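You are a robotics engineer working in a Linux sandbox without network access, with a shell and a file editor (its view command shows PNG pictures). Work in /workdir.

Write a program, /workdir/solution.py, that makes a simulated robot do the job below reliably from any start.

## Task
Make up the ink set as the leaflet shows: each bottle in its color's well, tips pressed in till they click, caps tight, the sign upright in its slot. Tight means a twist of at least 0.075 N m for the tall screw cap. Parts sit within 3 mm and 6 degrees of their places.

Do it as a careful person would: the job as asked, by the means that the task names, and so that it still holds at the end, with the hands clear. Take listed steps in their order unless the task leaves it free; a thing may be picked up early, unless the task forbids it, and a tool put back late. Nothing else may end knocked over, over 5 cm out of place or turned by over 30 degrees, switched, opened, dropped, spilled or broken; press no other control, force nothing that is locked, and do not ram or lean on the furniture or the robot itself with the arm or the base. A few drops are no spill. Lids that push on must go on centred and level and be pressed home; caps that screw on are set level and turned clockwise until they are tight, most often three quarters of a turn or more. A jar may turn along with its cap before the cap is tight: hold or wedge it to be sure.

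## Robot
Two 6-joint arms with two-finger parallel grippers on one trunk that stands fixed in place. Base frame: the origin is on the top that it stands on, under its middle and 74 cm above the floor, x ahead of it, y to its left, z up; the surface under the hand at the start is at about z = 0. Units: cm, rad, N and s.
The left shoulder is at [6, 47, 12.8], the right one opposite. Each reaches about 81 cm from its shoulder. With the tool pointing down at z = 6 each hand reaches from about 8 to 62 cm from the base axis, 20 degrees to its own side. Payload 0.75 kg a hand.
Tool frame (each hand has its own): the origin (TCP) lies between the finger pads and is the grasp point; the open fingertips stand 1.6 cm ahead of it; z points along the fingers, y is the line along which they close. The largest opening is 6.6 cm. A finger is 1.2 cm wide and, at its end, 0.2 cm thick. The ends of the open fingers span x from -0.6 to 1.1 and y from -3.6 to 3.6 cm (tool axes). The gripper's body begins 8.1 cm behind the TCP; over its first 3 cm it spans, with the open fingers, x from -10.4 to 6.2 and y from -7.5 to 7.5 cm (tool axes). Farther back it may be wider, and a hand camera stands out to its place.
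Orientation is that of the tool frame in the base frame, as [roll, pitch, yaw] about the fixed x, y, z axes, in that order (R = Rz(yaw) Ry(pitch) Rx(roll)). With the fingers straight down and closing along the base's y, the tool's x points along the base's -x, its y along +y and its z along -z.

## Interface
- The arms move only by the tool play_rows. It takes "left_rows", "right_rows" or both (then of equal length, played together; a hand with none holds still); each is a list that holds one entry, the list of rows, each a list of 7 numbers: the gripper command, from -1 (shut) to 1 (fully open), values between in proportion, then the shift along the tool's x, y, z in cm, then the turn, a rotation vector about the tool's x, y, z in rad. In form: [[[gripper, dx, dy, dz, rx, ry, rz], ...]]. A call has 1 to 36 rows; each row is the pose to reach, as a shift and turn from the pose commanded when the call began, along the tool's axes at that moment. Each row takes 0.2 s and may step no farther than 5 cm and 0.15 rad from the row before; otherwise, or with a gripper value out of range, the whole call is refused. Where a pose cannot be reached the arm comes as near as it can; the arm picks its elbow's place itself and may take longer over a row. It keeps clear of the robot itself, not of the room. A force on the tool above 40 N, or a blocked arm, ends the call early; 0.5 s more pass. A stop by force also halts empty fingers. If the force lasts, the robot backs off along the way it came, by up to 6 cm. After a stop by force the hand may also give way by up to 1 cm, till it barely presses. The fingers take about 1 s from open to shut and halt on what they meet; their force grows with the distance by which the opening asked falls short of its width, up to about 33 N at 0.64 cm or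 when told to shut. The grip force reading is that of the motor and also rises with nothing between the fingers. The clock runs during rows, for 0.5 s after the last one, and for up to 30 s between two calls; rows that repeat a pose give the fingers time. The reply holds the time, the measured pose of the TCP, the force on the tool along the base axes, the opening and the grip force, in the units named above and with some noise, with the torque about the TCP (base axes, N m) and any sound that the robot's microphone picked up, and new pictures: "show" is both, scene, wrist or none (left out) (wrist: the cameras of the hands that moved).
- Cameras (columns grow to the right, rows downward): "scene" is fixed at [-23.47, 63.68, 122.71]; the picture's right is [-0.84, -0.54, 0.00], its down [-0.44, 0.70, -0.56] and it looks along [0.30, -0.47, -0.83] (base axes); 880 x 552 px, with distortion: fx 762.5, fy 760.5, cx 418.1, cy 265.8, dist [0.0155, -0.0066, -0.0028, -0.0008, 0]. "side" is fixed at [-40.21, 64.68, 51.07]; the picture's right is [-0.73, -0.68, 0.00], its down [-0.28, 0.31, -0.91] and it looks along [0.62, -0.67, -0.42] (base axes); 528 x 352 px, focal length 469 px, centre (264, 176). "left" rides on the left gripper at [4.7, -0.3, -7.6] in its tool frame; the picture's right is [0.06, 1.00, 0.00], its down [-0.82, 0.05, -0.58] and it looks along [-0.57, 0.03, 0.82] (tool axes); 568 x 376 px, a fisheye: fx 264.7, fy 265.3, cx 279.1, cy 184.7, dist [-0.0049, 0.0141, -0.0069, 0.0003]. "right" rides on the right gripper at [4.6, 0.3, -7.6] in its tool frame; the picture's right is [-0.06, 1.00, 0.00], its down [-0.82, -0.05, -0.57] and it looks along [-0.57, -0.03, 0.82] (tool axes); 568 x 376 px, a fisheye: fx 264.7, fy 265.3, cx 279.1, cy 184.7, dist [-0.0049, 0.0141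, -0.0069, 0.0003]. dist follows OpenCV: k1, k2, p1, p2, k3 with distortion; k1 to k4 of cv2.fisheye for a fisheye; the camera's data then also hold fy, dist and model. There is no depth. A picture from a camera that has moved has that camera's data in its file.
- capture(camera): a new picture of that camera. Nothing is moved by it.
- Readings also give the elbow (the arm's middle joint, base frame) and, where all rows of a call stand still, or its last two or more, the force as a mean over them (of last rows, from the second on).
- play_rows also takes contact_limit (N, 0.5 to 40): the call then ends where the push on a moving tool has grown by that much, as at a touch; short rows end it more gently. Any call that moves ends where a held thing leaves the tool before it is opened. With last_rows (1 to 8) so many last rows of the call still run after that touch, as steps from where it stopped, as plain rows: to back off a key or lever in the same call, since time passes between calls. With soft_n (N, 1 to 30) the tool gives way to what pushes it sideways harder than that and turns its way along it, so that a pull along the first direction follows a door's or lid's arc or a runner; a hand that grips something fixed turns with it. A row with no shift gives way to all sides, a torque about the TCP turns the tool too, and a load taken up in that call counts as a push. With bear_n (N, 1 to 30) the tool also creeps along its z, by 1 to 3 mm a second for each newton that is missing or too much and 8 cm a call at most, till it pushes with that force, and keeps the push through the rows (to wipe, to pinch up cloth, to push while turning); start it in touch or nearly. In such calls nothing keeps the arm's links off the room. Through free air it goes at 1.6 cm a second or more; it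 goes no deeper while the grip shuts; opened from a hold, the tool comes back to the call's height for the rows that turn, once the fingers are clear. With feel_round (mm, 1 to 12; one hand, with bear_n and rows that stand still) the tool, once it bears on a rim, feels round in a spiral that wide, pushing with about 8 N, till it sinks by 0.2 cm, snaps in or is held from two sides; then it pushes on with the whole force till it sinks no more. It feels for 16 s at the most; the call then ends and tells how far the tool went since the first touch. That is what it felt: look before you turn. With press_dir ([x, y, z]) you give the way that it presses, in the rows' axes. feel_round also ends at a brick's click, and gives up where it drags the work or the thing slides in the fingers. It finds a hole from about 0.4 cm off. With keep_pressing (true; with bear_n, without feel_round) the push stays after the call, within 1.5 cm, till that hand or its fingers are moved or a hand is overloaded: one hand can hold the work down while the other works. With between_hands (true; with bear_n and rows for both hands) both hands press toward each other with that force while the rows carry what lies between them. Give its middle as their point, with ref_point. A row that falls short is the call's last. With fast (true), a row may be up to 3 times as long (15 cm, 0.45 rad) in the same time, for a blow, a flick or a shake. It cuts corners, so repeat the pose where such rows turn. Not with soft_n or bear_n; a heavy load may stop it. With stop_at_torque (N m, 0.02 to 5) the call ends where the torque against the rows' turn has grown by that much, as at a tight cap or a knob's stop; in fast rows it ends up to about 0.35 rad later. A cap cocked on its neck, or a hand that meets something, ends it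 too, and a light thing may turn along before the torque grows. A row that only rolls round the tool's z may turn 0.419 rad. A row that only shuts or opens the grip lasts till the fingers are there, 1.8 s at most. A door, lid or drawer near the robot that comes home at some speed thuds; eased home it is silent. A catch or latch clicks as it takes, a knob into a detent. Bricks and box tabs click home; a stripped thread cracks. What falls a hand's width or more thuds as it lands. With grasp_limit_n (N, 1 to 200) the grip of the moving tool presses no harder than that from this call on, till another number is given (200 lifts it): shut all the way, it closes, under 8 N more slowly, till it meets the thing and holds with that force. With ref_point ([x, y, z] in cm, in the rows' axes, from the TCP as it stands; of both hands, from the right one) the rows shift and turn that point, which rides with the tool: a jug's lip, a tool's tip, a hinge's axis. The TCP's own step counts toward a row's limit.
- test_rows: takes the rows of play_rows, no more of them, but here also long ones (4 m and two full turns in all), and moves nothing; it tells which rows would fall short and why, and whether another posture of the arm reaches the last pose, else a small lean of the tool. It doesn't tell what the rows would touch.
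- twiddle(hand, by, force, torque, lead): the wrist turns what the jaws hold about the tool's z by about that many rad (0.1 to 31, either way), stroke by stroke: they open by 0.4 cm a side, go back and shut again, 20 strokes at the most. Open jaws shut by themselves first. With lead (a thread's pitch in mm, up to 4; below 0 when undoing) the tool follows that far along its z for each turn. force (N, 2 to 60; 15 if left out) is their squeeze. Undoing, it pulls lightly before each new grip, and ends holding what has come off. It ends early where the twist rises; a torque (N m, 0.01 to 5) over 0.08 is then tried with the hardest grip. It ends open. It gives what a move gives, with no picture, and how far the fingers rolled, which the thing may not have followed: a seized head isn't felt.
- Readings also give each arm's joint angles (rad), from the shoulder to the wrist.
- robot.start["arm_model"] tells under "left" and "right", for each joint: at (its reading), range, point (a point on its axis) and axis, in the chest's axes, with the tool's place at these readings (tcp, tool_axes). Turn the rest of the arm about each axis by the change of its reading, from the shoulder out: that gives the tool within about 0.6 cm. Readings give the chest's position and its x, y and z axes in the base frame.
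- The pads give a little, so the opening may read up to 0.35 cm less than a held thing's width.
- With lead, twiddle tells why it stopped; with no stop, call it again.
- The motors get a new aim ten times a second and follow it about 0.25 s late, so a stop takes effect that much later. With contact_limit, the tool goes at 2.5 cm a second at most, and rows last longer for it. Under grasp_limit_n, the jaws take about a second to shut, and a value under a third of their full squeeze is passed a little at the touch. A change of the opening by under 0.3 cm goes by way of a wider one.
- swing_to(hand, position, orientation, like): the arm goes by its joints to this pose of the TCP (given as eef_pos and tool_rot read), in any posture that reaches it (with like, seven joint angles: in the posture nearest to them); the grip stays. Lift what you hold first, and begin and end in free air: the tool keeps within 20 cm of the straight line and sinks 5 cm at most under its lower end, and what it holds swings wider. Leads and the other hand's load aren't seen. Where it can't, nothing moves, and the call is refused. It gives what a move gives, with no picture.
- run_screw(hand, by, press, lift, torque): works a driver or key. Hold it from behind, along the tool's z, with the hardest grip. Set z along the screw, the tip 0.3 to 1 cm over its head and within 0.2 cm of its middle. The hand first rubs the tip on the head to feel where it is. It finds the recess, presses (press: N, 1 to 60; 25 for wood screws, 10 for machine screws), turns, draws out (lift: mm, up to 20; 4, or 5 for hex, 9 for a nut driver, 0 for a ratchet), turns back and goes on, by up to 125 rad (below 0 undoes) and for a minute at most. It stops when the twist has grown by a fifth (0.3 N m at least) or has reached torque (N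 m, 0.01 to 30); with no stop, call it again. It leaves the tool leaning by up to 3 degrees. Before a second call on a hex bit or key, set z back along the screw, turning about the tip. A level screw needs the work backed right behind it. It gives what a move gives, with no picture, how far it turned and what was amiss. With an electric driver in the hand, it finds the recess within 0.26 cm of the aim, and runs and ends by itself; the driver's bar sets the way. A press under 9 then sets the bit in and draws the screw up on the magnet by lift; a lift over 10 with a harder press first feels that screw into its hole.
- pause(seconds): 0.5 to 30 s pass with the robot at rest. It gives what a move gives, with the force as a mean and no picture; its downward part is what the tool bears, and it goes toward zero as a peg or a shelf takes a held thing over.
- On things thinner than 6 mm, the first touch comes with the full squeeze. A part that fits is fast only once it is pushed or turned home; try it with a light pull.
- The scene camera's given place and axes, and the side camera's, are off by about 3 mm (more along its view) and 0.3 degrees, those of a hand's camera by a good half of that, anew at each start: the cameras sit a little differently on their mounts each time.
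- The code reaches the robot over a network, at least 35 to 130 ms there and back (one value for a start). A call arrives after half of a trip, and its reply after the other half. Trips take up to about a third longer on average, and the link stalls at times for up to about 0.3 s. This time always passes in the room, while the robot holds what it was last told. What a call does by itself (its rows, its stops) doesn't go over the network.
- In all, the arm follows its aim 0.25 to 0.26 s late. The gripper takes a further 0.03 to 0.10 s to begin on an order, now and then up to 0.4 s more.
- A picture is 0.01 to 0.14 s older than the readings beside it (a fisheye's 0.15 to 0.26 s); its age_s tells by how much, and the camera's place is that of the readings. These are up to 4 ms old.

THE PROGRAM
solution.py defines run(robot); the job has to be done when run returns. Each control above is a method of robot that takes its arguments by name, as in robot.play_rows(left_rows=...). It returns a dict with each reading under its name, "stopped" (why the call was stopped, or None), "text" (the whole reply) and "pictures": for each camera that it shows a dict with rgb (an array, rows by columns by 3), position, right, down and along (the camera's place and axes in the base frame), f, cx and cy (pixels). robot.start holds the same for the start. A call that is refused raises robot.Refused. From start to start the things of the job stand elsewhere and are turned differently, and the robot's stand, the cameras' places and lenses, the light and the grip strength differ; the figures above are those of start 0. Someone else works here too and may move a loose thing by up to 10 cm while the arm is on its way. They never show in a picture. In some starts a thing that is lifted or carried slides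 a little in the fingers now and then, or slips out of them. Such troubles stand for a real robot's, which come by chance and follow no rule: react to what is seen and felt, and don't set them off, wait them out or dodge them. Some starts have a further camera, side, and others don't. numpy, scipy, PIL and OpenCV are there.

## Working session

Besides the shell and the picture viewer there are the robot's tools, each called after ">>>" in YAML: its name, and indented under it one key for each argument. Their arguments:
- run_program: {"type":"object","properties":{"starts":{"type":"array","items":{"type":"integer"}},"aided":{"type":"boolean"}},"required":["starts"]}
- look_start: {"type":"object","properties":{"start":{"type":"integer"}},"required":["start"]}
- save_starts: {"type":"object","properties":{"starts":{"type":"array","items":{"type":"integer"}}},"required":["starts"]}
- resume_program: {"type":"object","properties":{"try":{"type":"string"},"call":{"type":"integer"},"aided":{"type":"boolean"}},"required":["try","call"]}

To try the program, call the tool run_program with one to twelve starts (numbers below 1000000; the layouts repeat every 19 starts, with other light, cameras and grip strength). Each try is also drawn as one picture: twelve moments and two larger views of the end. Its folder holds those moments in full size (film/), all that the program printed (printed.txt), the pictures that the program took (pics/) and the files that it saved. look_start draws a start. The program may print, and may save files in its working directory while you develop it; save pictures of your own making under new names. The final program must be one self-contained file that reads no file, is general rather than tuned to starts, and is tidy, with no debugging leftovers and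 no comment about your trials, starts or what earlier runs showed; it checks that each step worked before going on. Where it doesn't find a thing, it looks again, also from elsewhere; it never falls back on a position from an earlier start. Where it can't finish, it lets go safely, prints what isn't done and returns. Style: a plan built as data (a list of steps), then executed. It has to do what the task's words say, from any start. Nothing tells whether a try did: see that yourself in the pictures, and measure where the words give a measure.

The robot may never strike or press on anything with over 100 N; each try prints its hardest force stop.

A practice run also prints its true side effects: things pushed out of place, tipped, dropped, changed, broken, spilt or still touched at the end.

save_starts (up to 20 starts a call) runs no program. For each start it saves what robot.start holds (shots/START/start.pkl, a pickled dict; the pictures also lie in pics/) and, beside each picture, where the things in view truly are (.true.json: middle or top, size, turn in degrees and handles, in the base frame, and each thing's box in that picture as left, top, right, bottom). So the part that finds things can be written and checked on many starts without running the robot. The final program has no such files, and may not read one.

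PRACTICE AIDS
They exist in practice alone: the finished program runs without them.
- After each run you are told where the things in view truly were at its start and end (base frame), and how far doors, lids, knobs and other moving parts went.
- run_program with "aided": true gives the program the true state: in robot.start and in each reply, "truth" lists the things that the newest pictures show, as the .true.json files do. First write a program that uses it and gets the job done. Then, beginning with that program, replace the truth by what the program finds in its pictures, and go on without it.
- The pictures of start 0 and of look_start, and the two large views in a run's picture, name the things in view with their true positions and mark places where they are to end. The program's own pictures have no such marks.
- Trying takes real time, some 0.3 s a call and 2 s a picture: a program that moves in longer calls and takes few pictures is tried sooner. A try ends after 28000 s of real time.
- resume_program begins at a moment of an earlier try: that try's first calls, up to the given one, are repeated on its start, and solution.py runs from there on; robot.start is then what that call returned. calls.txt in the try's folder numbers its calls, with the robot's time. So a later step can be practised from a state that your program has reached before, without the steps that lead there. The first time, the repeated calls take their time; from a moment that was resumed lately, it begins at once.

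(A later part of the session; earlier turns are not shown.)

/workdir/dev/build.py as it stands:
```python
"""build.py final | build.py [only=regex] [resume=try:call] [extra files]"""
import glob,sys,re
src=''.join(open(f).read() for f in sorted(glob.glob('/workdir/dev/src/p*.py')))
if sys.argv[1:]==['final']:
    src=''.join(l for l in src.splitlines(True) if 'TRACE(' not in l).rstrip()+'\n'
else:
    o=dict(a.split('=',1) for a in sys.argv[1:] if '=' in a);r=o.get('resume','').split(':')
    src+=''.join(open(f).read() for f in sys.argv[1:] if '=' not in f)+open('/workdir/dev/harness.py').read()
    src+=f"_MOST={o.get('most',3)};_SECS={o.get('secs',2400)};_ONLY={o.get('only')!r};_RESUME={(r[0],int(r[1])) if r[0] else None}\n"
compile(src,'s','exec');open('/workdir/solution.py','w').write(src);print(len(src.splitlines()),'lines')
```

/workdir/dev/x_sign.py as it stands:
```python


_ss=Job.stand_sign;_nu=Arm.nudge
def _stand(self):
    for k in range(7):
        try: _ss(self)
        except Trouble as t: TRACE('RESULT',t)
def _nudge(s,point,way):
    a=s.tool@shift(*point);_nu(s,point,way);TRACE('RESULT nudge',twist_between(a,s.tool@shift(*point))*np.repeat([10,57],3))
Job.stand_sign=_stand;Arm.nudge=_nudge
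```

```bash
cd /workdir/dev; cat src/p5*.py; cat src/p9*.py
```

```text
# ---------------------------------------------------------------------------------------------
# An arm: kinematics, self-calibration, and moves that allow for the joints' friction
# ---------------------------------------------------------------------------------------------

WAIST, SHOULDER, ELBOW, FOREARM, WRIST, ROLL = range(6)
UPPER_ARM, FOREARM_LENGTH, HAND_LENGTH = (5.955, 0, 30.0), 30.0, 19.97
JOINT_LOW = np.array([-1.2, -1.3, 0.31, -2.0, 0.25, -2.9])
JOINT_HIGH = np.array([2.4, 1.25, 2.9, 2.0, 2.18, 2.9])
STIFFNESS = np.array([43, 265, 227, 10.4, 37, 10.4])  # N m per rad
HOME = np.array([0.1, -0.45, 1.9, 0, 1.6, 0])
JOINT = np.eye(6)
FINE_JOINTS = JOINT[[FOREARM, WRIST, SHOULDER]]
WIDEST, EMPTY = 6.6, 0.03  # readings of the opening

# How far the true arm is likely to differ from its readings: the six joints' zeros, the place of its
# foot, the place and turn of its tool, and the sag of shoulder and elbow.
ERROR_SPREAD = np.r_[[0.02, 0.012, 0.012, 0.05, 0.05, 0.04], [0.8, 0.8, 0.4], [0.12] * 3, [0.003] * 3, [0.012] * 2]
POSE_NOISE = np.r_[[0.04] * 3, [0.002] * 3]

# The hand in the tool frame.  A finger is given by cuts across it: z, x from and to, and y from and to,
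# counted from its pad.  Behind the fingers come the rail, the two cameras and the body.
FINGER = np.array([[1.63, -0.2, 0.92, 0, 0.25], [0.9, -0.45, 1.1, 0.03, 0.5], [0, -0.75, 1.35, 0.12, 0.95],
                   [-1, -1.1, 1.6, 0.2, 1.45], [-2, -1.45, 1.9, 0.3, 1.9], [-3, -1.8, 2.2, 0.3, 2.4],
                   [-4, -2.15, 2.5, 0.3, 2.9], [-5, -2.5, 2.8, 0.3, 3.6], [-6.2, -2.6, 2.8, 0.3, 3.6]])
FINGERTIP = (0.36, 0, 1.63)
HAND_BLOCKS = [((-2, -7.5, -10), (2.6, 7.5, -7)), ((3.5, -1.4, -9.5), (6.2, 1.4, -7)),
               ((-11.3, -2.5, -13), (-4, 2.5, -8.1)), ((-4, -2.8, -22), (2.2, 2.8, -10))]


def skin(low, high, step=1.4):
    grid = np.array(list(itertools.product(*(np.linspace(a, b, int((b - a) / step) + 2) for a, b in zip(low, high)))))
    return grid[((grid == low) | (grid == high)).any(1)]


HAND_POINTS = np.vstack([skin(*corners) for corners in HAND_BLOCKS])
HAND_CORE = skin((-0.7, -4, -17), (0.7, 4, -4.4), 4)
FINGER_POINTS = np.unique(np.vstack([skin((x0, y0, z), (x1, y1, z), 1.0) for z, x0, x1, y0, y1 in FINGER]), axis=0)


def both_fingers(points, opening):
    return [(points + Y * opening / 2) * (1, side, 1) for side in (-1, 1)]


class Trouble(Exception):
    """A step has not worked out."""

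    attempts_used = 1


class Missing(Trouble):
    """A search of the whole table has not turned a part up."""

    attempts_used = 4


class NoWay(Trouble):
    """A hand cannot get to a place without meeting something."""


class Arm:
    def __init__(self, robot, side):
        self.robot, self.side, self.base = robot, side, np.eye(4)
        self.part = None  # what the hand holds
        self.gripped = self.held = None  # its pose in the tool frame as it was taken, and as last seen
        self.sign = 1 if side == "right" else -1
        self.shoulder = np.add(robot.start["arm_model"][side]["point"][1], robot.start["chest position"])
        self.errors, self.covariance = np.zeros(len(ERROR_SPREAD)), np.diag(ERROR_SPREAD ** 2)
        self.balance = np.ones(3)
        self.asked_opening, self.clicks = WIDEST, 0
        self.note(robot.start)
        self.aim = self.easy_aim()
        self.mount = inverse(self.nominal(self.q)) @ camera_pose(robot.start["pictures"][side])

    # Kinematics

    def links(self, q):
        """Frames of the elbow, the wrist and the tool in the robot's base frame."""
        elbow = shift(*self.shoulder) @ turn(Z * self.sign * q[WAIST]) @ turn(Y * q[SHOULDER]) @ shift(*UPPER_ARM)
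        wrist = elbow @ turn(Y * q[ELBOW]) @ shift(z=FOREARM_LENGTH)
        tool = wrist @ turn(Z * self.sign * q[FOREARM]) @ turn(Y * q[WRIST]) @ turn(Z * self.sign * q[ROLL])
        return elbow, wrist, tool @ shift(z=HAND_LENGTH)

    def nominal(self, q):
        return self.links(q)[2]

    def tool_at(self, q, errors=None):
        """Where the tool truly is in the world at these joint readings."""
        e = self.errors if errors is None else errors
        angles = q + e[:6]
        forearm = np.sin(q[SHOULDER] + q[ELBOW])
        angles[SHOULDER] += e[15] * (np.sin(q[SHOULDER] + 0.2) + 0.6 * forearm - 1)
        angles[ELBOW] += e[16] * (forearm - 1)
        return self.base @ shift(*e[6:9]) @ self.nominal(angles) @ shift(*e[9:12]) @ turn(e[12:15])

    @property
    def tool(self):
        return self.tool_at(self.q)

    @property
    def place(self):
        return apply(self.base, self.shoulder + self.errors[6:9])

    def slopes(self, point):
        """How a point of the tool moves for each rad of each joint."""
        return pose_jacobian(lambda q: self.tool_at(q) @ shift(*point), self.q)[:3]

    def foot(self):
        return moved(shift(*self.place[:2]), [post(10.5, 0, 1.5), post(7.5, 0, 8), post(5, 0, 15)])

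    def limbs(self):
        elbow, wrist, _ = (apply(self.base, frame[:3, 3]) for frame in self.links(self.q))
        return [rod(self.place, elbow, 6), rod(elbow, wrist, 5)]

    def hand(self):
        blocks = [((-11.5, -7.5, -14), (6.5, 7.5, -6)), ((-4, -6, -23), (3, 6, -14))]
        for front, (back, x0, x1, _, thickness) in zip(FINGER[:, 0], FINGER[1:]):
            blocks += both_fingers(np.array([(x0, 0, back), (x1, thickness, front)]), self.opening)
        tool = self.tool
        return [block(*np.sort(corners, axis=0), tool) for corners in blocks]

    def nominal_joints(self, pose):
        x, y, z = pose[:3, 3] - HAND_LENGTH * pose[:3, 2] - self.shoulder
        upper, crook = np.linalg.norm(UPPER_ARM), np.arctan2(UPPER_ARM[0], UPPER_ARM[2])
        cosine = (x * x + y * y + z * z - upper ** 2 - FOREARM_LENGTH ** 2) / (2 * upper * FOREARM_LENGTH)
        bend, bearing = np.arccos(np.clip(cosine, -1, 1)), np.arctan2(y, x)
        slope = np.arctan2(np.hypot(x, y), z)
        slope -= np.arctan2(FOREARM_LENGTH * np.sin(bend), upper + FOREARM_LENGTH * np.cos(bend))
        m = (turn(Z * bearing) @ turn(Y * (slope + bend))).T @ pose
        return np.array([self.sign * bearing, slope - crook, bend + crook, self.sign * np.arctan2(m[1, 2], m[0, 2]),
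                         np.arccos(np.clip(m[2, 2], -1, 1)), self.sign * np.arctan2(m[2, 1], -m[2, 0])])

    def joints_for(self, tool, margin=0.0):
        """The joint readings that truly bring the tool to this pose, or None if it is out of reach."""
        q = self.nominal_joints(inverse(self.base @ shift(*self.errors[6:9])) @ tool
                                @ inverse(shift(*self.errors[9:12]) @ turn(self.errors[12:15]))) - self.errors[:6]
        forearm = np.sin(q[SHOULDER] + q[ELBOW])
        q[ELBOW] -= self.errors[16] * (forearm - 1)
        q[SHOULDER] -= self.errors[15] * (np.sin(q[SHOULDER] + 0.2) + 0.6 * forearm - 1)
        inside = (q > JOINT_LOW + margin).all() and (q < JOINT_HIGH - margin).all()
        return q if inside else None

    def reach(self, tool):
        q = self.joints_for(tool)
        if q is None:
            raise NoWay(f"the {self.side} hand does not reach there")
        return q

    def swung(self, q, height):
        """Joint readings with the tool that much higher by the shoulder alone."""
        return q - JOINT[SHOULDER] * height / np.linalg.norm(self.nominal(q)[:2, 3] - self.shoulder[:2])

    def lifted(self, q, height):
        """Joint readings with the tool that much higher: straight up, unless the arm is at full stretch."""
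        straight = self.joints_for(raised(self.tool_at(q), height))
        return straight if straight is not None and min(straight[ELBOW], q[ELBOW]) > 0.5 else self.swung(q, height)

    # Moves

    @staticmethod
    def slack(q):
        """By how much each joint rests beyond its aim after it has moved up, and down, in angle."""
        stretch = np.sin(q[SHOULDER] + 0.2) + np.sin(q[SHOULDER] + q[ELBOW])
        return np.array([[-2.7, 8 * stretch - 10, 1, -3, -4, -3], [2.7, 22 * stretch + 6, 15, 3, 4, 3]]) / 1000

    def note(self, reply):
        """Take in a reply.  The tool's pose is read more finely than the joints, so it refines them."""
        self.reply = reply
        self.clicks += "snap" in str(reply.get("heard"))
        self.opening = reply[f"{self.side}_opening"]
        coarse = np.delete(reply[f"{self.side}_joint angles"], 2)
        pose = shift(*reply[f"{self.side}_eef_pos"])
        pose[:3, :3] = Rotation.from_euler("xyz", reply[f"{self.side}_tool_rot"]).as_matrix()
        weights = np.repeat([1 / 0.008, 1 / 0.0004], 3)
        rows = pose_jacobian(self.nominal, coarse) * weights[:, None]
        miss = twist_between(self.nominal(coarse), pose) * weights
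        self.q = coarse + np.linalg.solve(rows.T @ rows + np.eye(6) / 0.001 ** 2, rows.T @ miss)

    def play(self, aims, rest=0, show=None, **options):
        """Send the motors through these aims.  Tells whether the robot went all the way."""
        steps, last = [], self.aim
        for aim in aims:
            twist = twist_between(self.nominal(last), self.nominal(aim))
            count = max(np.linalg.norm(twist[:3]) / 4.6, np.linalg.norm(twist[3:]) / 0.142)
            if not np.any((aim - last)[:ROLL]):
                count = abs(aim - last)[ROLL] / 0.4
            steps += list(np.linspace(last, aim, int(count) + 2)[1:])
            last = aim
        steps += [last] * rest
        while steps:
            batch, steps = steps[:36], steps[36:]
            origin = inverse(self.nominal(self.aim))
            moves = [origin @ self.nominal(aim) for aim in batch]
            rows = [np.r_[2 * self.asked_opening / WIDEST - 1, move[:3, 3], rotvec(move)].tolist() for move in moves]
            if show and not steps:
                options["show"] = show
            reply = self.robot.play_rows(**{f"{self.side}_rows": [rows]}, **options)
            self.aim = batch[-1]
            self.note(reply)
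            if reply["stopped"] or any("out of reach" in key for key in reply):
                self.aim = self.q
                return False
        return True

    def easy_aim(self):
        """The aim at which the joints stay where they are and push on nothing."""
        return self.q - self.slack(self.q).mean(0)

    def relax(self):
        self.play([self.easy_aim()])

    def aims_for(self, path):
        aims, last, aim = [], self.q, self.aim
        for q in path:
            rising, falling = self.slack(q)
            aim = np.where(q > last + 1e-6, q - rising, np.where(q < last - 1e-6, q - falling, aim))
            aims.append(aim)
            last = q
        return aims

    def follow(self, path, rest=1):
        """Move through these joint readings in free air, and learn from where the joints come to rest."""
        aims = self.aims_for(path)
        driven = aims[-1] != self.aim
        if not self.play(aims, rest):
            raise NoWay(f"the {self.side} arm was stopped on its way")
        miss = self.q - path[-1]
        TRACE("  follow", self.side, len(path), miss * 1000, twist_between(self.tool_at(path[-1]), self.tool)[:3] * 10)
        self.aim = self.aim + miss - np.where(driven, 0.6, 1) * np.clip(miss, -0.006, 0.006)

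    def rise(self, height):
        self.follow(self.line_to(self.lifted(self.q, height), step=1.5))

    def settle(self, goal, point, within, leeway=0.1):
        """Come down to a pose from a little above it, so that this point of the tool is in its place.

        The shoulder lowers it and the hand's joints, which move most finely, line it up.  Friction keeps
        the other joints where they are.  Tells whether the way down was free.
        """
        bearing = 0.0
        for attempt in range(12):
            miss = twist_between(self.tool @ shift(*point), goal @ shift(*point))
            slopes = self.slopes(point) @ FINE_JOINTS.T
            height, sideways = -miss[2], np.linalg.norm(miss[:3] - slopes[:, 2] * miss[2] / slopes[2, 2])
            astray, top = sideways > within * (1 + attempt / 12), self.tool[2, 3]
            TRACE("  settle", miss * np.repeat([10, 57], 3), round(sideways * 10, 1))
            if attempt < 3 and (sideways > 0.45 or np.linalg.norm(miss[3:]) > 0.04 or height < -2 * leeway):
                self.follow(self.line_to(self.swung(self.reach(goal), max(height, 0.4)), step=0.7))
            elif astray or height > leeway:
                change = np.linalg.solve(slopes, miss[:3])[:2]
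                change *= astray * (np.abs(change) * np.linalg.norm(slopes[:, :2], axis=0) > within / 2)
                drop = min(0.8 * height, max(0.3, 0.45 * height)) * (height > leeway)
                self.follow([self.swung(self.q + change @ FINE_JOINTS[:2], -drop)])
                is_stuck = top - self.tool[2, 3] < 0.15 * drop
                bearing = is_stuck * (bearing + 60 * drop * STIFFNESS[SHOULDER] / slopes[2, 2] ** 2)
                if bearing > 10:
                    TRACE("BLOCKED")
                    self.relax()
                    return False
            else:
                break
        return True

    def push(self, point, depth, force):
        """Take a point of the tool straight down until it has sunk that deep, bears with that force, or clicks."""
        start, top, clicks, slopes = self.q, self.tool[2, 3], self.clicks, self.slopes(point)
        way = np.linalg.solve(slopes @ FINE_JOINTS.T, -Z) @ FINE_JOINTS  # rad for each cm
        give = -slopes[2] / 100 / STIFFNESS  # rad of aim for each newton
        origin = np.where(JOINT[SHOULDER], self.aims_for([start + way / 100])[0], self.easy_aim())
        bearing = sunk = 0.0
        for down in itertools.count(0.3, 0.4):
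            steering = way * sunk + 0.6 * (start + way * sunk - self.q) + (bearing + 1) * give
            went = self.play([origin + np.where(JOINT[SHOULDER], way * down, steering)])
            bearing, sunk = max((start + way * down - self.q)[SHOULDER] / give[SHOULDER], 0), top - self.tool[2, 3]
            TRACE("  push", round(sunk, 2), "N", round(bearing, 1), (self.q - start) * 1000, (apply(self.tool, point) - apply(self.tool_at(start), point))[:2] * 10, self.reply[self.side + "_wrist_force"], self.opening)
            if not went or sunk > depth or bearing > force or self.clicks > clicks:
                break

    def nudge(self, point, x):
        """Swing a point of the tool over to this x by the hand's joints, which press only softly if they fall short."""
        change = np.linalg.solve(self.slopes(point) @ FINE_JOINTS.T, X * (x - apply(self.tool, point)[0]))[:2]
        self.play(self.aims_for(self.line_to(self.q + change @ FINE_JOINTS[:2], step=0.4)), rest=1)

    def line_to(self, goal, start=None, step=3.0):
        """Joint readings along the joints' straight way to a goal."""
        start = self.q if start is None else start
        poses = [self.nominal(q) for q in np.linspace(start, goal, 5)]
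        twists = np.array([twist_between(*pair) for pair in zip(poses, poses[1:])])
        length = (np.linalg.norm(twists.reshape(-1, 2, 3), axis=2) / (step, 0.135)).max()
        return list(np.linspace(start, goal, int(4 * length) + 2)[1:])

    def set_jaws(self, opening, **options):
        self.asked_opening = float(np.clip(opening, 0, WIDEST))
        return self.play([self.aim], **options)

    # The hand's camera

    def calibrate_mount(self, picture):
        """Find how the camera sits on its mount from where the empty fingers show."""
        view = View(picture, self.mount, self.balance)
        fit = fit_bodies([view], [Body(finger_edges(self.opening), np.eye(4), np.eye(6)[:, :3] * 0.17)], np.zeros(3))
        if fit.share > 0.5:
            self.mount = inverse(fit.poses[0]) @ self.mount

    def view(self, picture, solids, board, others, slip):
        """Place a picture by the station in it, which refines the arm's calibration.  Gives it and the tray's pose."""
        slopes = pose_jacobian(lambda errors: self.tool_at(self.q, errors) @ self.mount, self.errors)
        doubt = slopes @ self.covariance @ slopes.T + np.diag(POSE_NOISE ** 2)
        expected = self.tool @ self.mount
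        view = View(picture, expected, self.balance, solids)
        for outline in both_fingers(np.vstack([FINGER_OUTLINE, FINGER_ROOT]), self.opening):
            view.cover(apply(self.tool, outline))
        is_first = np.trace(doubt[3:, 3:]) > 0.03 ** 2
        if is_first:
            angles = np.radians(np.arange(-12, 12.1, 1.0))
            guesses = np.array([nudged(self.tool, np.r_[0, 0, 0, spin]) @ inverse(self.tool)
                                for spin in itertools.product(angles, angles, angles[::2])])
            view.pose = inverse(best_well_match(view, guesses)[0]) @ expected
            self.balance = self.balance * view.whiten()
        fit, tray = place_view(view, board, view.eye, np.linalg.cholesky(doubt), others, slip)
        if is_first and (fit.share < 0.4 or fit.found < 120):
            raise Trouble(f"the {self.side} camera does not show the tray")
        gain = self.covariance @ slopes.T @ np.linalg.inv(doubt)
        self.errors = self.errors + gain @ twist_between(expected, view.pose)
        self.covariance = self.covariance - gain @ (doubt - fit.covariance) @ gain.T
        TRACE("  view", self.side, fit.found, round(fit.share, 2), twist_between(self.tool, view.pose @ inverse(self.mount)) * np.repeat([1, 57], 3), twist_between(expected, view.pose) * np.repeat([1, 57], 3))
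        return view, tray




# ---------------------------------------------------------------------------------------------
# The plan
# ---------------------------------------------------------------------------------------------

Step = namedtuple("Step", "goal action arguments needs")
ATTEMPTS = 8


def make_plan():
    """The leaflet's steps in its order, each taken through the wells from left to right."""
    inks = sorted(COLOURS, key=lambda name: (-COLOURS[name].well[1], -COLOURS[name].well[0]))
    return [Step("tray found", Job.find_station, (), None),
            Step("table surveyed", Job.survey, (), "tray found"),
            Step("parts out of tight corners", Job.clear_corners, (), "table surveyed"),
            *(Step(f"{ink} bottle in its well", Job.seat_bottle, (ink,), "table surveyed") for ink in inks),
            *(Step(f"{ink} tip clicked in", Job.press_tip_in, (ink,), f"{ink} bottle in its well") for ink in inks),
            *(Step(f"{ink} cap tight", Job.screw_cap_on, (ink,), f"{ink} tip clicked in") for ink in inks),
            Step("sign in its slot", Job.stand_sign, (), "table surveyed"),
            Step("hands clear", Job.clear_hands, (), "tray found")]


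def carry_out(job, step):
    """Take a step, and take it again after trouble.  Tells whether it has worked."""
    troubles = Trouble, job.robot.Refused, ValueError  # the last is raised by a fit with nothing to go on
    job.setbacks, attempts = [], 0
    while attempts < ATTEMPTS:
        try:
            TRACE("STEP", step.goal, CHECKPOINT(job, step))
            step.action(job, *step.arguments)
            return True
        except troubles as trouble:
            print(f"{step.goal}: {trouble}")
            TRACE("TROUBLE", trouble, _tb.format_exc() if isinstance(trouble, ValueError) else "")
            attempts += getattr(trouble, "attempts_used", 1)
            with contextlib.suppress(*troubles):
                job.recover(trouble)
    return False


def run(robot):
    job, done = Job(robot), {None}
    for step in make_plan():
        if step.needs in done and carry_out(job, step):
            done.add(step.goal)
        else:
            print(f"Not done: {step.goal}")
```

```bash
cd /workdir/dev; python build.py only=sign most=20 secs=3200 x_sign.py && mkdir -p /tmp/x_start1 && cd /tmp/x_start1 && python /workdir/solution.py && echo ok; cat /workdir/dev/src/p2*.py
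```

```text
2023 lines
ok
# ---------------------------------------------------------------------------------------------
# The station and the parts
# ---------------------------------------------------------------------------------------------

Colour = namedtuple("Colour", "hue width well")
COLOURS = {
    "red": Colour(356, 14, (-3.4, 7.0)),
    "orange": Colour(22, 10, (-3.4, 0.0)),
    "yellow": Colour(52, 11, (-3.4, -7.0)),
    "green": Colour(130, 35, (3.4, 7.0)),
    "blue": Colour(222, 18, (3.4, 0.0)),
    "purple": Colour(268, 24, (3.4, -7.0)),
}
BOARD_Z, TRAY_Z, WELL_Z = 1.2, 3.22, 4.78
BOARD = np.array([[-16.33, -31.43], [17.5, 31.43]])
TRAY = np.array([[-7.3, -10.66], [8.65, 10.66]])
WELL_OUTSIDE, WELL_INSIDE = 1.85, 1.5
SLOT_X, SLOT_Z, HOLDER_X = 7.55, 4.3, 14.6
LABEL = block((-16.1, 19, 0), (-14.3, 30, BOARD_Z))
LEAFLET = shift(19.2) @ turn(Y * np.radians(30))

FLOORS = [block((-200, -200, -9), (200, 200, 0)), block((*BOARD[0], -9), (*BOARD[1], BOARD_Z))]
STATION = [block((*TRAY[0], 0), (*TRAY[1], TRAY_Z))]
STATION += [block((-WELL_OUTSIDE,) * 3, (WELL_OUTSIDE, WELL_OUTSIDE, WELL_Z), shift(*colour.well))
            for colour in COLOURS.values()]
FIXTURES = [block((-0.6, -4.5, 0), (0.6, 4.5, SLOT_Z), shift(SLOT_X)),
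            block((-0.9, -4.8, 0), (0.9, 4.8, 2.4), shift(HOLDER_X)),
            block((0, -21, 0), (0.6, 21, 30), LEAFLET),
            block((19.2, -21, 0), (35, 21, 0.2))]
FIXTURES += [post(1.0, 0, 2.0, shift(x, y)) for x in (-5.0, -11.0) for y in (-16.1, -22.1, -28.1)]
FULL_WELLS = [post(1.7, 0, 13, shift(*colour.well)) for colour in COLOURS.values()]
WALLS = [block((36, -200, 0), (200, 200, 200)), block((-200, -200, 0), (200, -68, 200))]

# The robot's own mast, in its base frame.
MAST = [post(5.2, 0, 4.5), post(4.2, 4.5, 10), rod((-1, 0, 9), (-11, 0, 40), 3), post(11, 36, 70, shift(-8))]

# How a part goes into its place: how far it sinks and with how much play, with what force, and how near to
# the bottom it has to come (a tip has to click); how far it may have slid in the fingers by then; and how many
# rounds of how many tries it is given.
Seating = namedtuple("Seating", "depth play force near slide rounds tries")

# A kind of part: its height and half its width, the height at which it is gripped and by which point of
# the pads, its seating, the turns about its axis that leave it the same, the outline (radius, z) of what is
# round about it, and the solids that stand for it as an obstacle.
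Kind = namedtuple("Kind", "name height radius grip pad seating spins profile solids")
QUARTER_TURNS, ANY_TURN = np.arange(4) * np.pi / 2, np.arange(16) * np.pi / 8
BOTTLE = Kind("bottle", 6.2, 1.4, 3.1, (0.3, 0, 0.9), Seating(WELL_Z - TRAY_Z, 0.06, 4, 0.6, 1.0, 3, 5), QUARTER_TURNS,
              [(0, 4.9), (0.86, 4.9), (0.86, 6.2), (0, 6.2)],
              [block((-1.6, -1.6, 0), (1.6, 1.6, 1.7)), block((-1.4, -1.4, 1.7), (1.4, 1.4, 4.5)), post(0.9, 4.5, 6.2)])
TIP = Kind("tip", 3.2, 0.75, 1.22, (0.35, 0, 1.35), Seating(0.7, 0.06, 16, -np.inf, 0.45, 3, 1), ANY_TURN,
           [(0, 0), (0.55, 0), (0.55, 0.7), (0.75, 0.7), (0.75, 1.6), (0.3, 2.0), (0.18, 3.2), (0, 3.2)],
           [post(0.75, 0, 2.0), post(0.4, 2.0, 3.2)])
CAP = Kind("cap", 4.2, 1.25, 2.3, (0.3, 0, 0.9), Seating(0.7, 0.06, 8, 0.4, 0.7, 3, 1), ANY_TURN,
           [(0, 0), (1.2, 0), (1.24, 2.0), (1.19, 4.1), (1.1, 4.2), (0, 4.2)], [post(1.25, 0, 4.2)])
SIGN = Kind("sign", 12.5, 0.15, 10.7, (0.3, 0, 0.9), Seating(SLOT_Z - TRAY_Z, 0.035, 3, 0.45, np.inf, 3, 4), [0.0], [],
            [block((-4, -0.15, 0), (4, 0.15, 12.5))])

# Heights over a bottle's foot of a tip that is home, and of a cap that is loose and tight.
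TIP_HOME, CAP_LOOSE, CAP_TIGHT = 5.5, 5.5, 5.0
SIGN_IN_HOLDER = shift(HOLDER_X, 0, BOARD_Z) @ turn(Z * np.pi / 2)
SIGN_IN_SLOT = shift(SLOT_X, 0, TRAY_Z) @ turn(Z * np.pi / 2)


def floor_height(points):
    """Height of the table, the board or the tray under these points."""
    flat = np.asarray(points)[..., :2]
    on_board, on_tray = (((flat > low) & (flat < high)).all(-1) for low, high in (BOARD, TRAY))
    return np.where(on_tray, TRAY_Z, on_board * BOARD_Z)


def standing(x, y, yaw=0.0):
    return shift(x, y, floor_height((x, y))) @ turn(Z * yaw)


def lying(kind, x, y, yaw):
    return standing(x, y, yaw) @ shift(-kind.height / 2, 0, kind.radius) @ turn(Y * np.pi / 2)
```

>>> run_program:
  starts: [129,130,133,135,143,144,127,128]
  aided: true

```text
start 129: the program ran to its end; ended at 895 s after 435 calls; force stops 0; side effects: none; picture: runs/045_start129/film.png
truly, at the start (base frame, cm): square red bottle middle [43.6, 35.6, 3.1], turned 146.0 degrees; square orange bottle middle [34.2, 23.9, 4.3], turned -164.0 degrees; square yellow bottle middle [51.6, 30.1, 4.3], turned -139.0 degrees; square green bottle middle [48.2, 17.1, 4.3], turned 91.0 degrees; square blue bottle middle [48.5, 9.5, 4.3], turned 115.0 degrees; square purple bottle middle [19.8, 14.5, 4.3], turned -146.0 degrees; rainbow sign middle [48.7, 0.0, 7.5], turned -90.0 degrees; dropper tip middle [31.2, -28.6, 2.8], turned -114.0 degrees; tall screw cap middle [49.4, -19.1, 3.3], turned -155.0 degrees; dropper tip middle [44.8, -36.0, 1.6], turned 176.0 degrees; tall screw cap middle [34.2, -15.8, 3.3], turned 61.0 degrees; dropper tip middle [24.1, 1.2, 2.8], turned -143.0 degrees; tall screw cap middle [13.7, -25.3, 2.1], turned -129.0 degrees; dropper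 tip middle [36.0, -36.6, 1.6], turned 57.0 degrees; tall screw cap middle [18.7, -36.0, 2.1], turned 142.0 degrees; dropper tip middle [24.0, 9.4, 2.8], turned 164.0 degrees
truly, at the end (base frame, cm): square red bottle middle [43.6, 35.6, 3.1], turned 146.0 degrees; square orange bottle middle [34.2, 23.9, 4.3], turned -164.0 degrees; square yellow bottle middle [51.6, 30.1, 4.3], turned -140.0 degrees; square green bottle middle [48.2, 17.1, 4.3], turned 90.0 degrees; square blue bottle middle [48.5, 9.5, 4.3], turned 115.0 degrees; square purple bottle middle [19.8, 14.5, 4.3], turned -147.0 degrees; rainbow sign middle [42.0, 0.0, 9.5], turned -90.0 degrees; dropper tip middle [31.2, -28.6, 2.8], turned -114.0 degrees; tall screw cap middle [49.4, -19.1, 3.3], turned -155.0 degrees; dropper tip middle [44.8, -36.0, 1.6], turned 176.0 degrees; tall screw cap middle [34.2, -15.8, 3.3], turned 61.0 degrees; dropper tip middle [24.1, 1.2, 2.8], turned -143.0 degrees; tall screw cap middle [13.7, -25.3, 2.1], turned -129.0 degrees; dropper tip middle [36.0, -36.6, 1.6], turned 57.0 degrees; tall screw cap middle [18.7, -36.0, 2.1], turned 142.0 degrees; dropper tip middle [24.0, 9.4, 2.8], turned 164.0 degrees
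real 874 cpu 110 calls 435

start 130: the program ran to its end; ended at 1040 s after 493 calls; force stops 0; side effects: none; picture: runs/045_start130/film.png
truly, at the start (base frame, cm): square red bottle middle [36.7, 20.2, 4.3], turned 28.0 degrees; square orange bottle middle [16.0, -1.7, 4.3], turned -37.0 degrees; square yellow bottle middle [26.3, 28.2, 4.3], turned 10.0 degrees; square green bottle middle [15.9, 13.7, 4.3], turned 50.0 degrees; square blue bottle middle [49.5, 30.6, 3.1], turned 104.0 degrees; square purple bottle middle [20.3, 40.6, 3.1], turned 103.0 degrees; rainbow sign middle [43.7, 5.0, 7.5], turned -90.0 degrees; dropper tip middle [31.2, -29.0, 1.6], turned 7.0 degrees; tall screw cap middle [10.6, -19.7, 2.1], turned -137.0 degrees; dropper tip middle [32.9, -9.5, 2.8], turned 167.0 degrees; tall screw cap middle [22.3, -29.8, 2.1], turned -97.0 degrees; dropper tip middle [24.7, -9.0, 2.8], turned -58.0 degrees; tall screw cap middle [29.7, -18.4, 3.3], turned -47.0 degrees; dropper tip middle [41.2, 5.8, 2.8], turned -115.0 degrees; tall screw cap middle [46.6, -25.1, 3.3], turned 16.0 degrees; dropper tip middle [40.5, -26.4, 2.8], turned -21.0 degrees
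truly, at the end (base frame, cm): square red bottle middle [36.7, 20.2, 4.3], turned 28.0 degrees; square orange bottle middle [16.0, -1.7, 4.3], turned -37.0 degrees; square yellow bottle middle [26.3, 28.2, 4.3], turned 10.0 degrees; square green bottle middle [15.9, 13.7, 4.3], turned 50.0 degrees; square blue bottle middle [49.5, 30.6, 3.1], turned 104.0 degrees; square purple bottle middle [20.3, 40.6, 3.1], turned 103.0 degrees; rainbow sign middle [37.3, 5.0, 9.5], turned -90.0 degrees; dropper tip middle [31.2, -29.0, 1.6], turned 7.0 degrees; tall screw cap middle [10.6, -19.7, 2.1], turned -137.0 degrees; dropper tip middle [32.9, -9.5, 2.8], turned 167.0 degrees; tall screw cap middle [22.3, -29.8, 2.1], turned -97.0 degrees; dropper tip middle [24.7, -9.0, 2.8], turned -58.0 degrees; tall screw cap middle [29.7, -18.4, 3.3], turned -47.0 degrees; dropper tip middle [41.2, 5.8, 2.8], turned -115.0 degrees; tall screw cap middle [46.6, -25.1, 3.3], turned 16.0 degrees; dropper tip middle [40.5, -26.4, 2.8], turned -21.0 degrees
real 1127 cpu 162 calls 493

start 133: the program ran to its end; ended at 984 s after 429 calls; force stops 0; side effects: none; picture: runs/045_start133/film.png
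truly, at the start (base frame, cm): square red bottle middle [6.7, 27.1, 1.4], turned -142.0 degrees; square orange bottle middle [32.2, 17.0, 4.3], turned 25.0 degrees; square yellow bottle middle [14.8, 12.3, 4.3], turned 62.0 degrees; square green bottle middle [41.6, 13.0, 4.3], turned -118.0 degrees; square blue bottle middle [32.1, 34.8, 3.1], turned 109.0 degrees; square purple bottle middle [18.7, 5.6, 4.3], turned -162.0 degrees; rainbow sign middle [43.7, 0.0, 7.5], turned -90.0 degrees; dropper tip middle [52.4, -30.7, 0.7], turned -84.0 degrees; tall screw cap middle [27.8, -35.3, 1.2], turned 179.0 degrees; dropper tip middle [38.4, -26.9, 2.8], turned 88.0 degrees; tall screw cap middle [15.2, 0.4, 3.3], turned 111.0 degrees; dropper tip middle [16.3, -13.9, 2.8], turned -81.0 degrees; tall screw cap middle [17.8, -35.1, 1.2], turned 11.0 degrees; dropper tip middle [13.7, 7.8, 2.8], turned 30.0 degrees; tall screw cap middle [43.8, -14.2, 3.3], turned -12.0 degrees; dropper tip middle [41.9, -34.3, 1.6], turned -55.0 degrees
truly, at the end (base frame, cm): square red bottle middle [6.7, 27.1, 1.4], turned -142.0 degrees; square orange bottle middle [32.2, 17.0, 4.3], turned 25.0 degrees; square yellow bottle middle [14.8, 12.3, 4.3], turned 62.0 degrees; square green bottle middle [41.6, 13.0, 4.3], turned -118.0 degrees; square blue bottle middle [32.1, 34.8, 3.1], turned 109.0 degrees; square purple bottle middle [18.7, 5.6, 4.3], turned -162.0 degrees; rainbow sign middle [37.2, 0.0, 9.5], turned -90.0 degrees; dropper tip middle [52.4, -30.7, 0.7], turned -84.0 degrees; tall screw cap middle [27.8, -35.3, 1.2], turned 179.0 degrees; dropper tip middle [38.4, -26.9, 2.8], turned 88.0 degrees; tall screw cap middle [15.2, 0.4, 3.3], turned 111.0 degrees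; dropper tip middle [16.3, -13.9, 2.8], turned -81.0 degrees; tall screw cap middle [17.8, -35.1, 1.2], turned 11.0 degrees; dropper tip middle [13.7, 7.8, 2.8], turned 30.0 degrees; tall screw cap middle [43.8, -14.2, 3.3], turned -12.0 degrees; dropper tip middle [41.9, -34.3, 1.6], turned -55.0 degrees
real 1009 cpu 128 calls 429

start 135: the program ran to its end; ended at 954 s after 441 calls; force stops 0; side effects: none; picture: runs/045_start135/film.png
truly, at the start (base frame, cm): square red bottle middle [30.8, 22.0, 4.3], turned 106.0 degrees; square orange bottle middle [5.9, 26.2, 3.1], turned -32.0 degrees; square yellow bottle middle [19.4, 39.2, 3.1], turned 119.0 degrees; square green bottle middle [12.9, 31.6, 4.3], turned -64.0 degrees; square blue bottle middle [27.4, 36.1, 4.3], turned 91.0 degrees; square purple bottle middle [31.4, 40.7, 3.1], turned -156.0 degrees; rainbow sign middle [38.7, 5.0, 7.5], turned -90.0 degrees; dropper tip middle [36.4, -7.5, 2.8], turned 88.0 degrees; tall screw cap middle [19.5, -29.8, 1.2], turned -2.0 degrees; dropper tip middle [35.6, -28.2, 1.6], turned -105.0 degrees; tall screw cap middle [45.5, -19.6, 1.2], turned 80.0 degrees; dropper tip middle [4.0, -25.7, 0.8], turned 91.0 degrees; tall screw cap middle [35.1, -14.8, 3.3], turned -41.0 degrees; dropper tip middle [10.2, 5.6, 2.8], turned -17.0 degrees; tall screw cap middle [5.3, -18.8, 2.1], turned -75.0 degrees; dropper tip middle [13.1, -5.2, 2.8], turned -145.0 degrees
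truly, at the end (base frame, cm): square red bottle middle [30.8, 22.0, 4.3], turned 106.0 degrees; square orange bottle middle [5.9, 26.2, 3.1], turned -32.0 degrees; square yellow bottle middle [19.4, 39.2, 3.1], turned 119.0 degrees; square green bottle middle [12.9, 31.6, 4.3], turned -64.0 degrees; square blue bottle middle [27.4, 36.1, 4.3], turned 91.0 degrees; square purple bottle middle [31.4, 40.7, 3.1], turned -156.0 degrees; rainbow sign middle [32.0, 5.1, 9.5], turned -90.0 degrees; dropper tip middle [36.4, -7.5, 2.8], turned 88.0 degrees; tall screw cap middle [19.5, -29.8, 1.2], turned -2.0 degrees; dropper tip middle [35.6, -28.2, 1.6], turned -105.0 degrees; tall screw cap middle [45.5, -19.6, 1.2], turned 80.0 degrees; dropper tip middle [4.0, -25.7, 0.8], turned 91.0 degrees; tall screw cap middle [35.1, -14.8, 3.3], turned -41.0 degrees; dropper tip middle [10.2, 5.6, 2.8], turned -17.0 degrees; tall screw cap middle [5.3, -18.8, 2.1], turned -75.0 degrees; dropper tip middle [13.1, -5.2, 2.8], turned -145.0 degrees
real 976 cpu 150 calls 441

start 143: the program ran to its end; ended at 1206 s after 469 calls; force stops 0; side effects: none; picture: runs/045_start143/film.png
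truly, at the start (base frame, cm): square red bottle middle [43.7, 40.8, 3.1], turned -115.0 degrees; square orange bottle middle [21.0, -9.6, 4.3], turned -93.0 degrees; square yellow bottle middle [33.1, 29.4, 4.3], turned 32.0 degrees; square green bottle middle [34.2, 34.6, 4.3], turned -85.0 degrees; square blue bottle middle [20.1, 19.6, 4.3], turned 117.0 degrees; square purple bottle middle [14.8, 30.1, 4.3], turned 135.0 degrees; rainbow sign middle [43.7, 5.0, 7.5], turned -90.0 degrees; dropper tip middle [8.6, 12.8, 1.6], turned 29.0 degrees; tall screw cap middle [47.9, -29.5, 1.2], turned -157.0 degrees; dropper tip middle [14.3, 7.6, 2.8], turned 51.0 degrees; tall screw cap middle [26.6, -14.3, 3.3], turned 103.0 degrees; dropper tip middle [15.2, 1.4, 2.8], turned -9.0 degrees; tall screw cap middle [50.5, -22.8, 1.2], turned -94.0 degrees; dropper tip middle [21.7, -31.3, 1.6], turned 72.0 degrees; tall screw cap middle [39.5, -23.1, 3.3], turned 86.0 degrees; dropper tip middle [45.9, -15.0, 2.8], turned 82.0 degrees
truly, at the end (base frame, cm): square red bottle middle [43.7, 40.8, 3.1], turned -115.0 degrees; square orange bottle middle [21.0, -9.6, 4.3], turned -93.0 degrees; square yellow bottle middle [33.1, 29.4, 4.3], turned 32.0 degrees; square green bottle middle [34.2, 34.6, 4.3], turned -85.0 degrees; square blue bottle middle [20.1, 19.6, 4.3], turned 117.0 degrees; square purple bottle middle [14.8, 30.1, 4.3], turned 135.0 degrees; rainbow sign middle [37.0, 5.0, 9.5], turned -90.0 degrees; dropper tip middle [8.6, 12.8, 1.6], turned 29.0 degrees; tall screw cap middle [47.9, -29.5, 1.2], turned -157.0 degrees; dropper tip middle [14.3, 7.6, 2.8], turned 51.0 degrees; tall screw cap middle [26.6, -14.3, 3.3], turned 103.0 degrees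; dropper tip middle [15.2, 1.4, 2.8], turned -9.0 degrees; tall screw cap middle [50.5, -22.8, 1.2], turned -94.0 degrees; dropper tip middle [21.7, -31.3, 1.6], turned 72.0 degrees; tall screw cap middle [39.5, -23.1, 3.3], turned 86.0 degrees; dropper tip middle [45.9, -15.0, 2.8], turned 82.0 degrees
real 1229 cpu 257 calls 469

start 144: the program ran to its end; ended at 1023 s after 420 calls; force stops 0; side effects: none; picture: runs/045_start144/film.png
truly, at the start (base frame, cm): square red bottle middle [2.1, 21.5, 1.4], turned -108.0 degrees; square orange bottle middle [21.1, 36.4, 4.3], turned -81.0 degrees; square yellow bottle middle [12.2, 30.4, 4.3], turned 164.0 degrees; square green bottle middle [40.2, 39.8, 3.1], turned -64.0 degrees; square blue bottle middle [39.1, 18.6, 4.3], turned 144.0 degrees; square purple bottle middle [41.5, 31.6, 4.3], turned 94.0 degrees; rainbow sign middle [38.7, 5.0, 7.5], turned -90.0 degrees; dropper tip middle [7.2, -29.1, 1.6], turned 152.0 degrees; tall screw cap middle [35.3, -16.7, 3.3], turned 57.0 degrees; dropper tip middle [14.9, 12.6, 2.8], turned 1.0 degrees; tall screw cap middle [27.2, -32.5, 2.1], turned 149.0 degrees; dropper tip middle [39.9, -17.7, 2.8], turned 55.0 degrees; tall screw cap middle [6.4, -24.7, 2.1], turned -57.0 degrees; dropper tip middle [34.0, -29.3, 1.6], turned 144.0 degrees; tall screw cap middle [10.5, -18.0, 3.3], turned -118.0 degrees; dropper tip middle [40.4, -10.0, 2.8], turned -135.0 degrees
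truly, at the end (base frame, cm): square red bottle middle [2.1, 21.5, 1.4], turned -108.0 degrees; square orange bottle middle [21.1, 36.4, 4.3], turned -81.0 degrees; square yellow bottle middle [12.2, 30.4, 4.3], turned 164.0 degrees; square green bottle middle [40.2, 39.8, 3.1], turned -64.0 degrees; square blue bottle middle [39.1, 18.6, 4.3], turned 144.0 degrees; square purple bottle middle [41.5, 31.6, 4.3], turned 94.0 degrees; rainbow sign middle [32.3, 5.0, 9.5], turned -90.0 degrees; dropper tip middle [7.2, -29.1, 1.6], turned 152.0 degrees; tall screw cap middle [27.8, -14.8, 3.3], turned 55.0 degrees; dropper tip middle [14.9, 12.6, 2.8], turned 1.0 degrees; tall screw cap middle [27.2, -32.5, 2.1], turned 149.0 degrees; dropper tip middle [39.9, -17.7, 2.8], turned 55.0 degrees; tall screw cap middle [6.4, -24.7, 2.1], turned -57.0 degrees; dropper tip middle [34.0, -29.3, 1.6], turned 144.0 degrees; tall screw cap middle [10.5, -18.0, 3.3], turned -118.0 degrees; dropper tip middle [40.4, -10.0, 2.8], turned -135.0 degrees
real 1085 cpu 218 calls 420

start 127: the program ran to its end; ended at 1043 s after 468 calls; force stops 0; side effects: none; picture: runs/045_start127/film.png
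truly, at the start (base frame, cm): square red bottle middle [30.9, 38.6, 3.1], turned 164.0 degrees; square orange bottle middle [38.8, 19.0, 4.3], turned -93.0 degrees; square yellow bottle middle [31.5, 29.9, 4.3], turned -139.0 degrees; square green bottle middle [10.4, 25.0, 4.3], turned -113.0 degrees; square blue bottle middle [4.4, 29.9, 1.4], turned -175.0 degrees; square purple bottle middle [19.0, 22.3, 4.3], turned 134.0 degrees; rainbow sign middle [38.7, 5.0, 7.5], turned -90.0 degrees; dropper tip middle [10.3, 17.2, 2.8], turned 155.0 degrees; tall screw cap middle [16.3, -11.5, 3.3], turned -19.0 degrees; dropper tip middle [40.2, -22.5, 2.8], turned -102.0 degrees; tall screw cap middle [39.4, 14.4, 3.3], turned -49.0 degrees; dropper tip middle [34.5, -17.8, 2.8], turned -77.0 degrees; tall screw cap middle [4.5, -17.7, 1.2], turned -90.0 degrees; dropper tip middle [8.4, 10.9, 2.8], turned 21.0 degrees; tall screw cap middle [36.0, -32.2, 2.1], turned -102.0 degrees; dropper tip middle [35.7, -13.4, 2.8], turned 64.0 degrees
truly, at the end (base frame, cm): square red bottle middle [30.9, 38.6, 3.1], turned 164.0 degrees; square orange bottle middle [38.8, 19.0, 4.3], turned -93.0 degrees; square yellow bottle middle [31.5, 29.9, 4.3], turned -139.0 degrees; square green bottle middle [10.4, 25.0, 4.3], turned -113.0 degrees; square blue bottle middle [4.4, 29.9, 1.4], turned -175.0 degrees; square purple bottle middle [19.0, 22.3, 4.3], turned 134.0 degrees; rainbow sign middle [32.2, 5.0, 9.5], turned -90.0 degrees; tall screw cap middle [16.3, -11.5, 3.3], turned -19.0 degrees; dropper tip middle [40.2, -22.5, 2.8], turned -102.0 degrees; tall screw cap middle [39.4, 14.4, 3.3], turned -49.0 degrees; dropper tip middle [34.5, -17.8, 2.8], turned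 -77.0 degrees; tall screw cap middle [4.5, -17.7, 1.2], turned -90.0 degrees; dropper tip middle [8.4, 10.9, 2.8], turned 21.0 degrees; tall screw cap middle [36.0, -32.2, 2.1], turned -102.0 degrees; dropper tip middle [35.7, -13.4, 2.8], turned 64.0 degrees; tall screw cap middle [12.2, -4.6, 3.3], turned -179.0 degrees
real 1115 cpu 175 calls 468

start 128: the program ran to its end; ended at 896 s after 419 calls; force stops 0; side effects: none; picture: runs/045_start128/film.png
truly, at the start (base frame, cm): square red bottle middle [13.5, 23.8, 4.3], turned -17.0 degrees; square orange bottle middle [8.3, 13.2, 4.3], turned -29.0 degrees; square yellow bottle middle [34.7, 28.3, 4.3], turned 108.0 degrees; square green bottle middle [24.8, 40.1, 1.4], turned -38.0 degrees; square blue bottle middle [18.0, 36.0, 4.3], turned -82.0 degrees; square purple bottle middle [8.9, 7.1, 4.3], turned -14.0 degrees; rainbow sign middle [38.7, 5.0, 7.5], turned -90.0 degrees; dropper tip middle [14.5, 14.7, 2.8], turned 152.0 degrees; tall screw cap middle [25.0, -24.7, 3.3], turned 127.0 degrees; dropper tip middle [28.0, -32.4, 1.6], turned -57.0 degrees; tall screw cap middle [44.1, -18.9, 2.1], turned -174.0 degrees; dropper tip middle [13.2, -6.3, 2.8], turned 43.0 degrees; tall screw cap middle [32.1, -10.0, 3.3], turned 68.0 degrees; dropper tip middle [38.3, 12.0, 2.8], turned -123.0 degrees; tall screw cap middle [21.8, -29.1, 2.1], turned -178.0 degrees; dropper tip middle [38.4, -3.0, 2.8], turned -101.0 degrees
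truly, at the end (base frame, cm): square red bottle middle [13.5, 23.8, 4.3], turned -17.0 degrees; square orange bottle middle [8.3, 13.2, 4.3], turned -29.0 degrees; square yellow bottle middle [34.7, 28.3, 4.3], turned 108.0 degrees; square green bottle middle [24.8, 40.1, 1.4], turned -38.0 degrees; square blue bottle middle [18.0, 36.0, 4.3], turned -82.0 degrees; square purple bottle middle [8.9, 7.1, 4.3], turned -14.0 degrees; rainbow sign middle [32.2, 5.0, 9.5], turned -90.0 degrees; dropper tip middle [14.5, 14.7, 2.8], turned 152.0 degrees; tall screw cap middle [25.0, -24.7, 3.3], turned 127.0 degrees; dropper tip middle [28.0, -32.4, 1.6], turned -57.0 degrees; tall screw cap middle [44.1, -18.9, 2.1], turned -174.0 degrees; dropper tip middle [13.2, -6.3, 2.8], turned 43.0 degrees; tall screw cap middle [32.1, -10.0, 3.3], turned 68.0 degrees; dropper tip middle [38.3, 12.0, 2.8], turned -123.0 degrees; tall screw cap middle [21.8, -29.1, 2.1], turned -178.0 degrees; dropper tip middle [38.4, -3.0, 2.8], turned -101.0 degrees
real 968 cpu 157 calls 419
```

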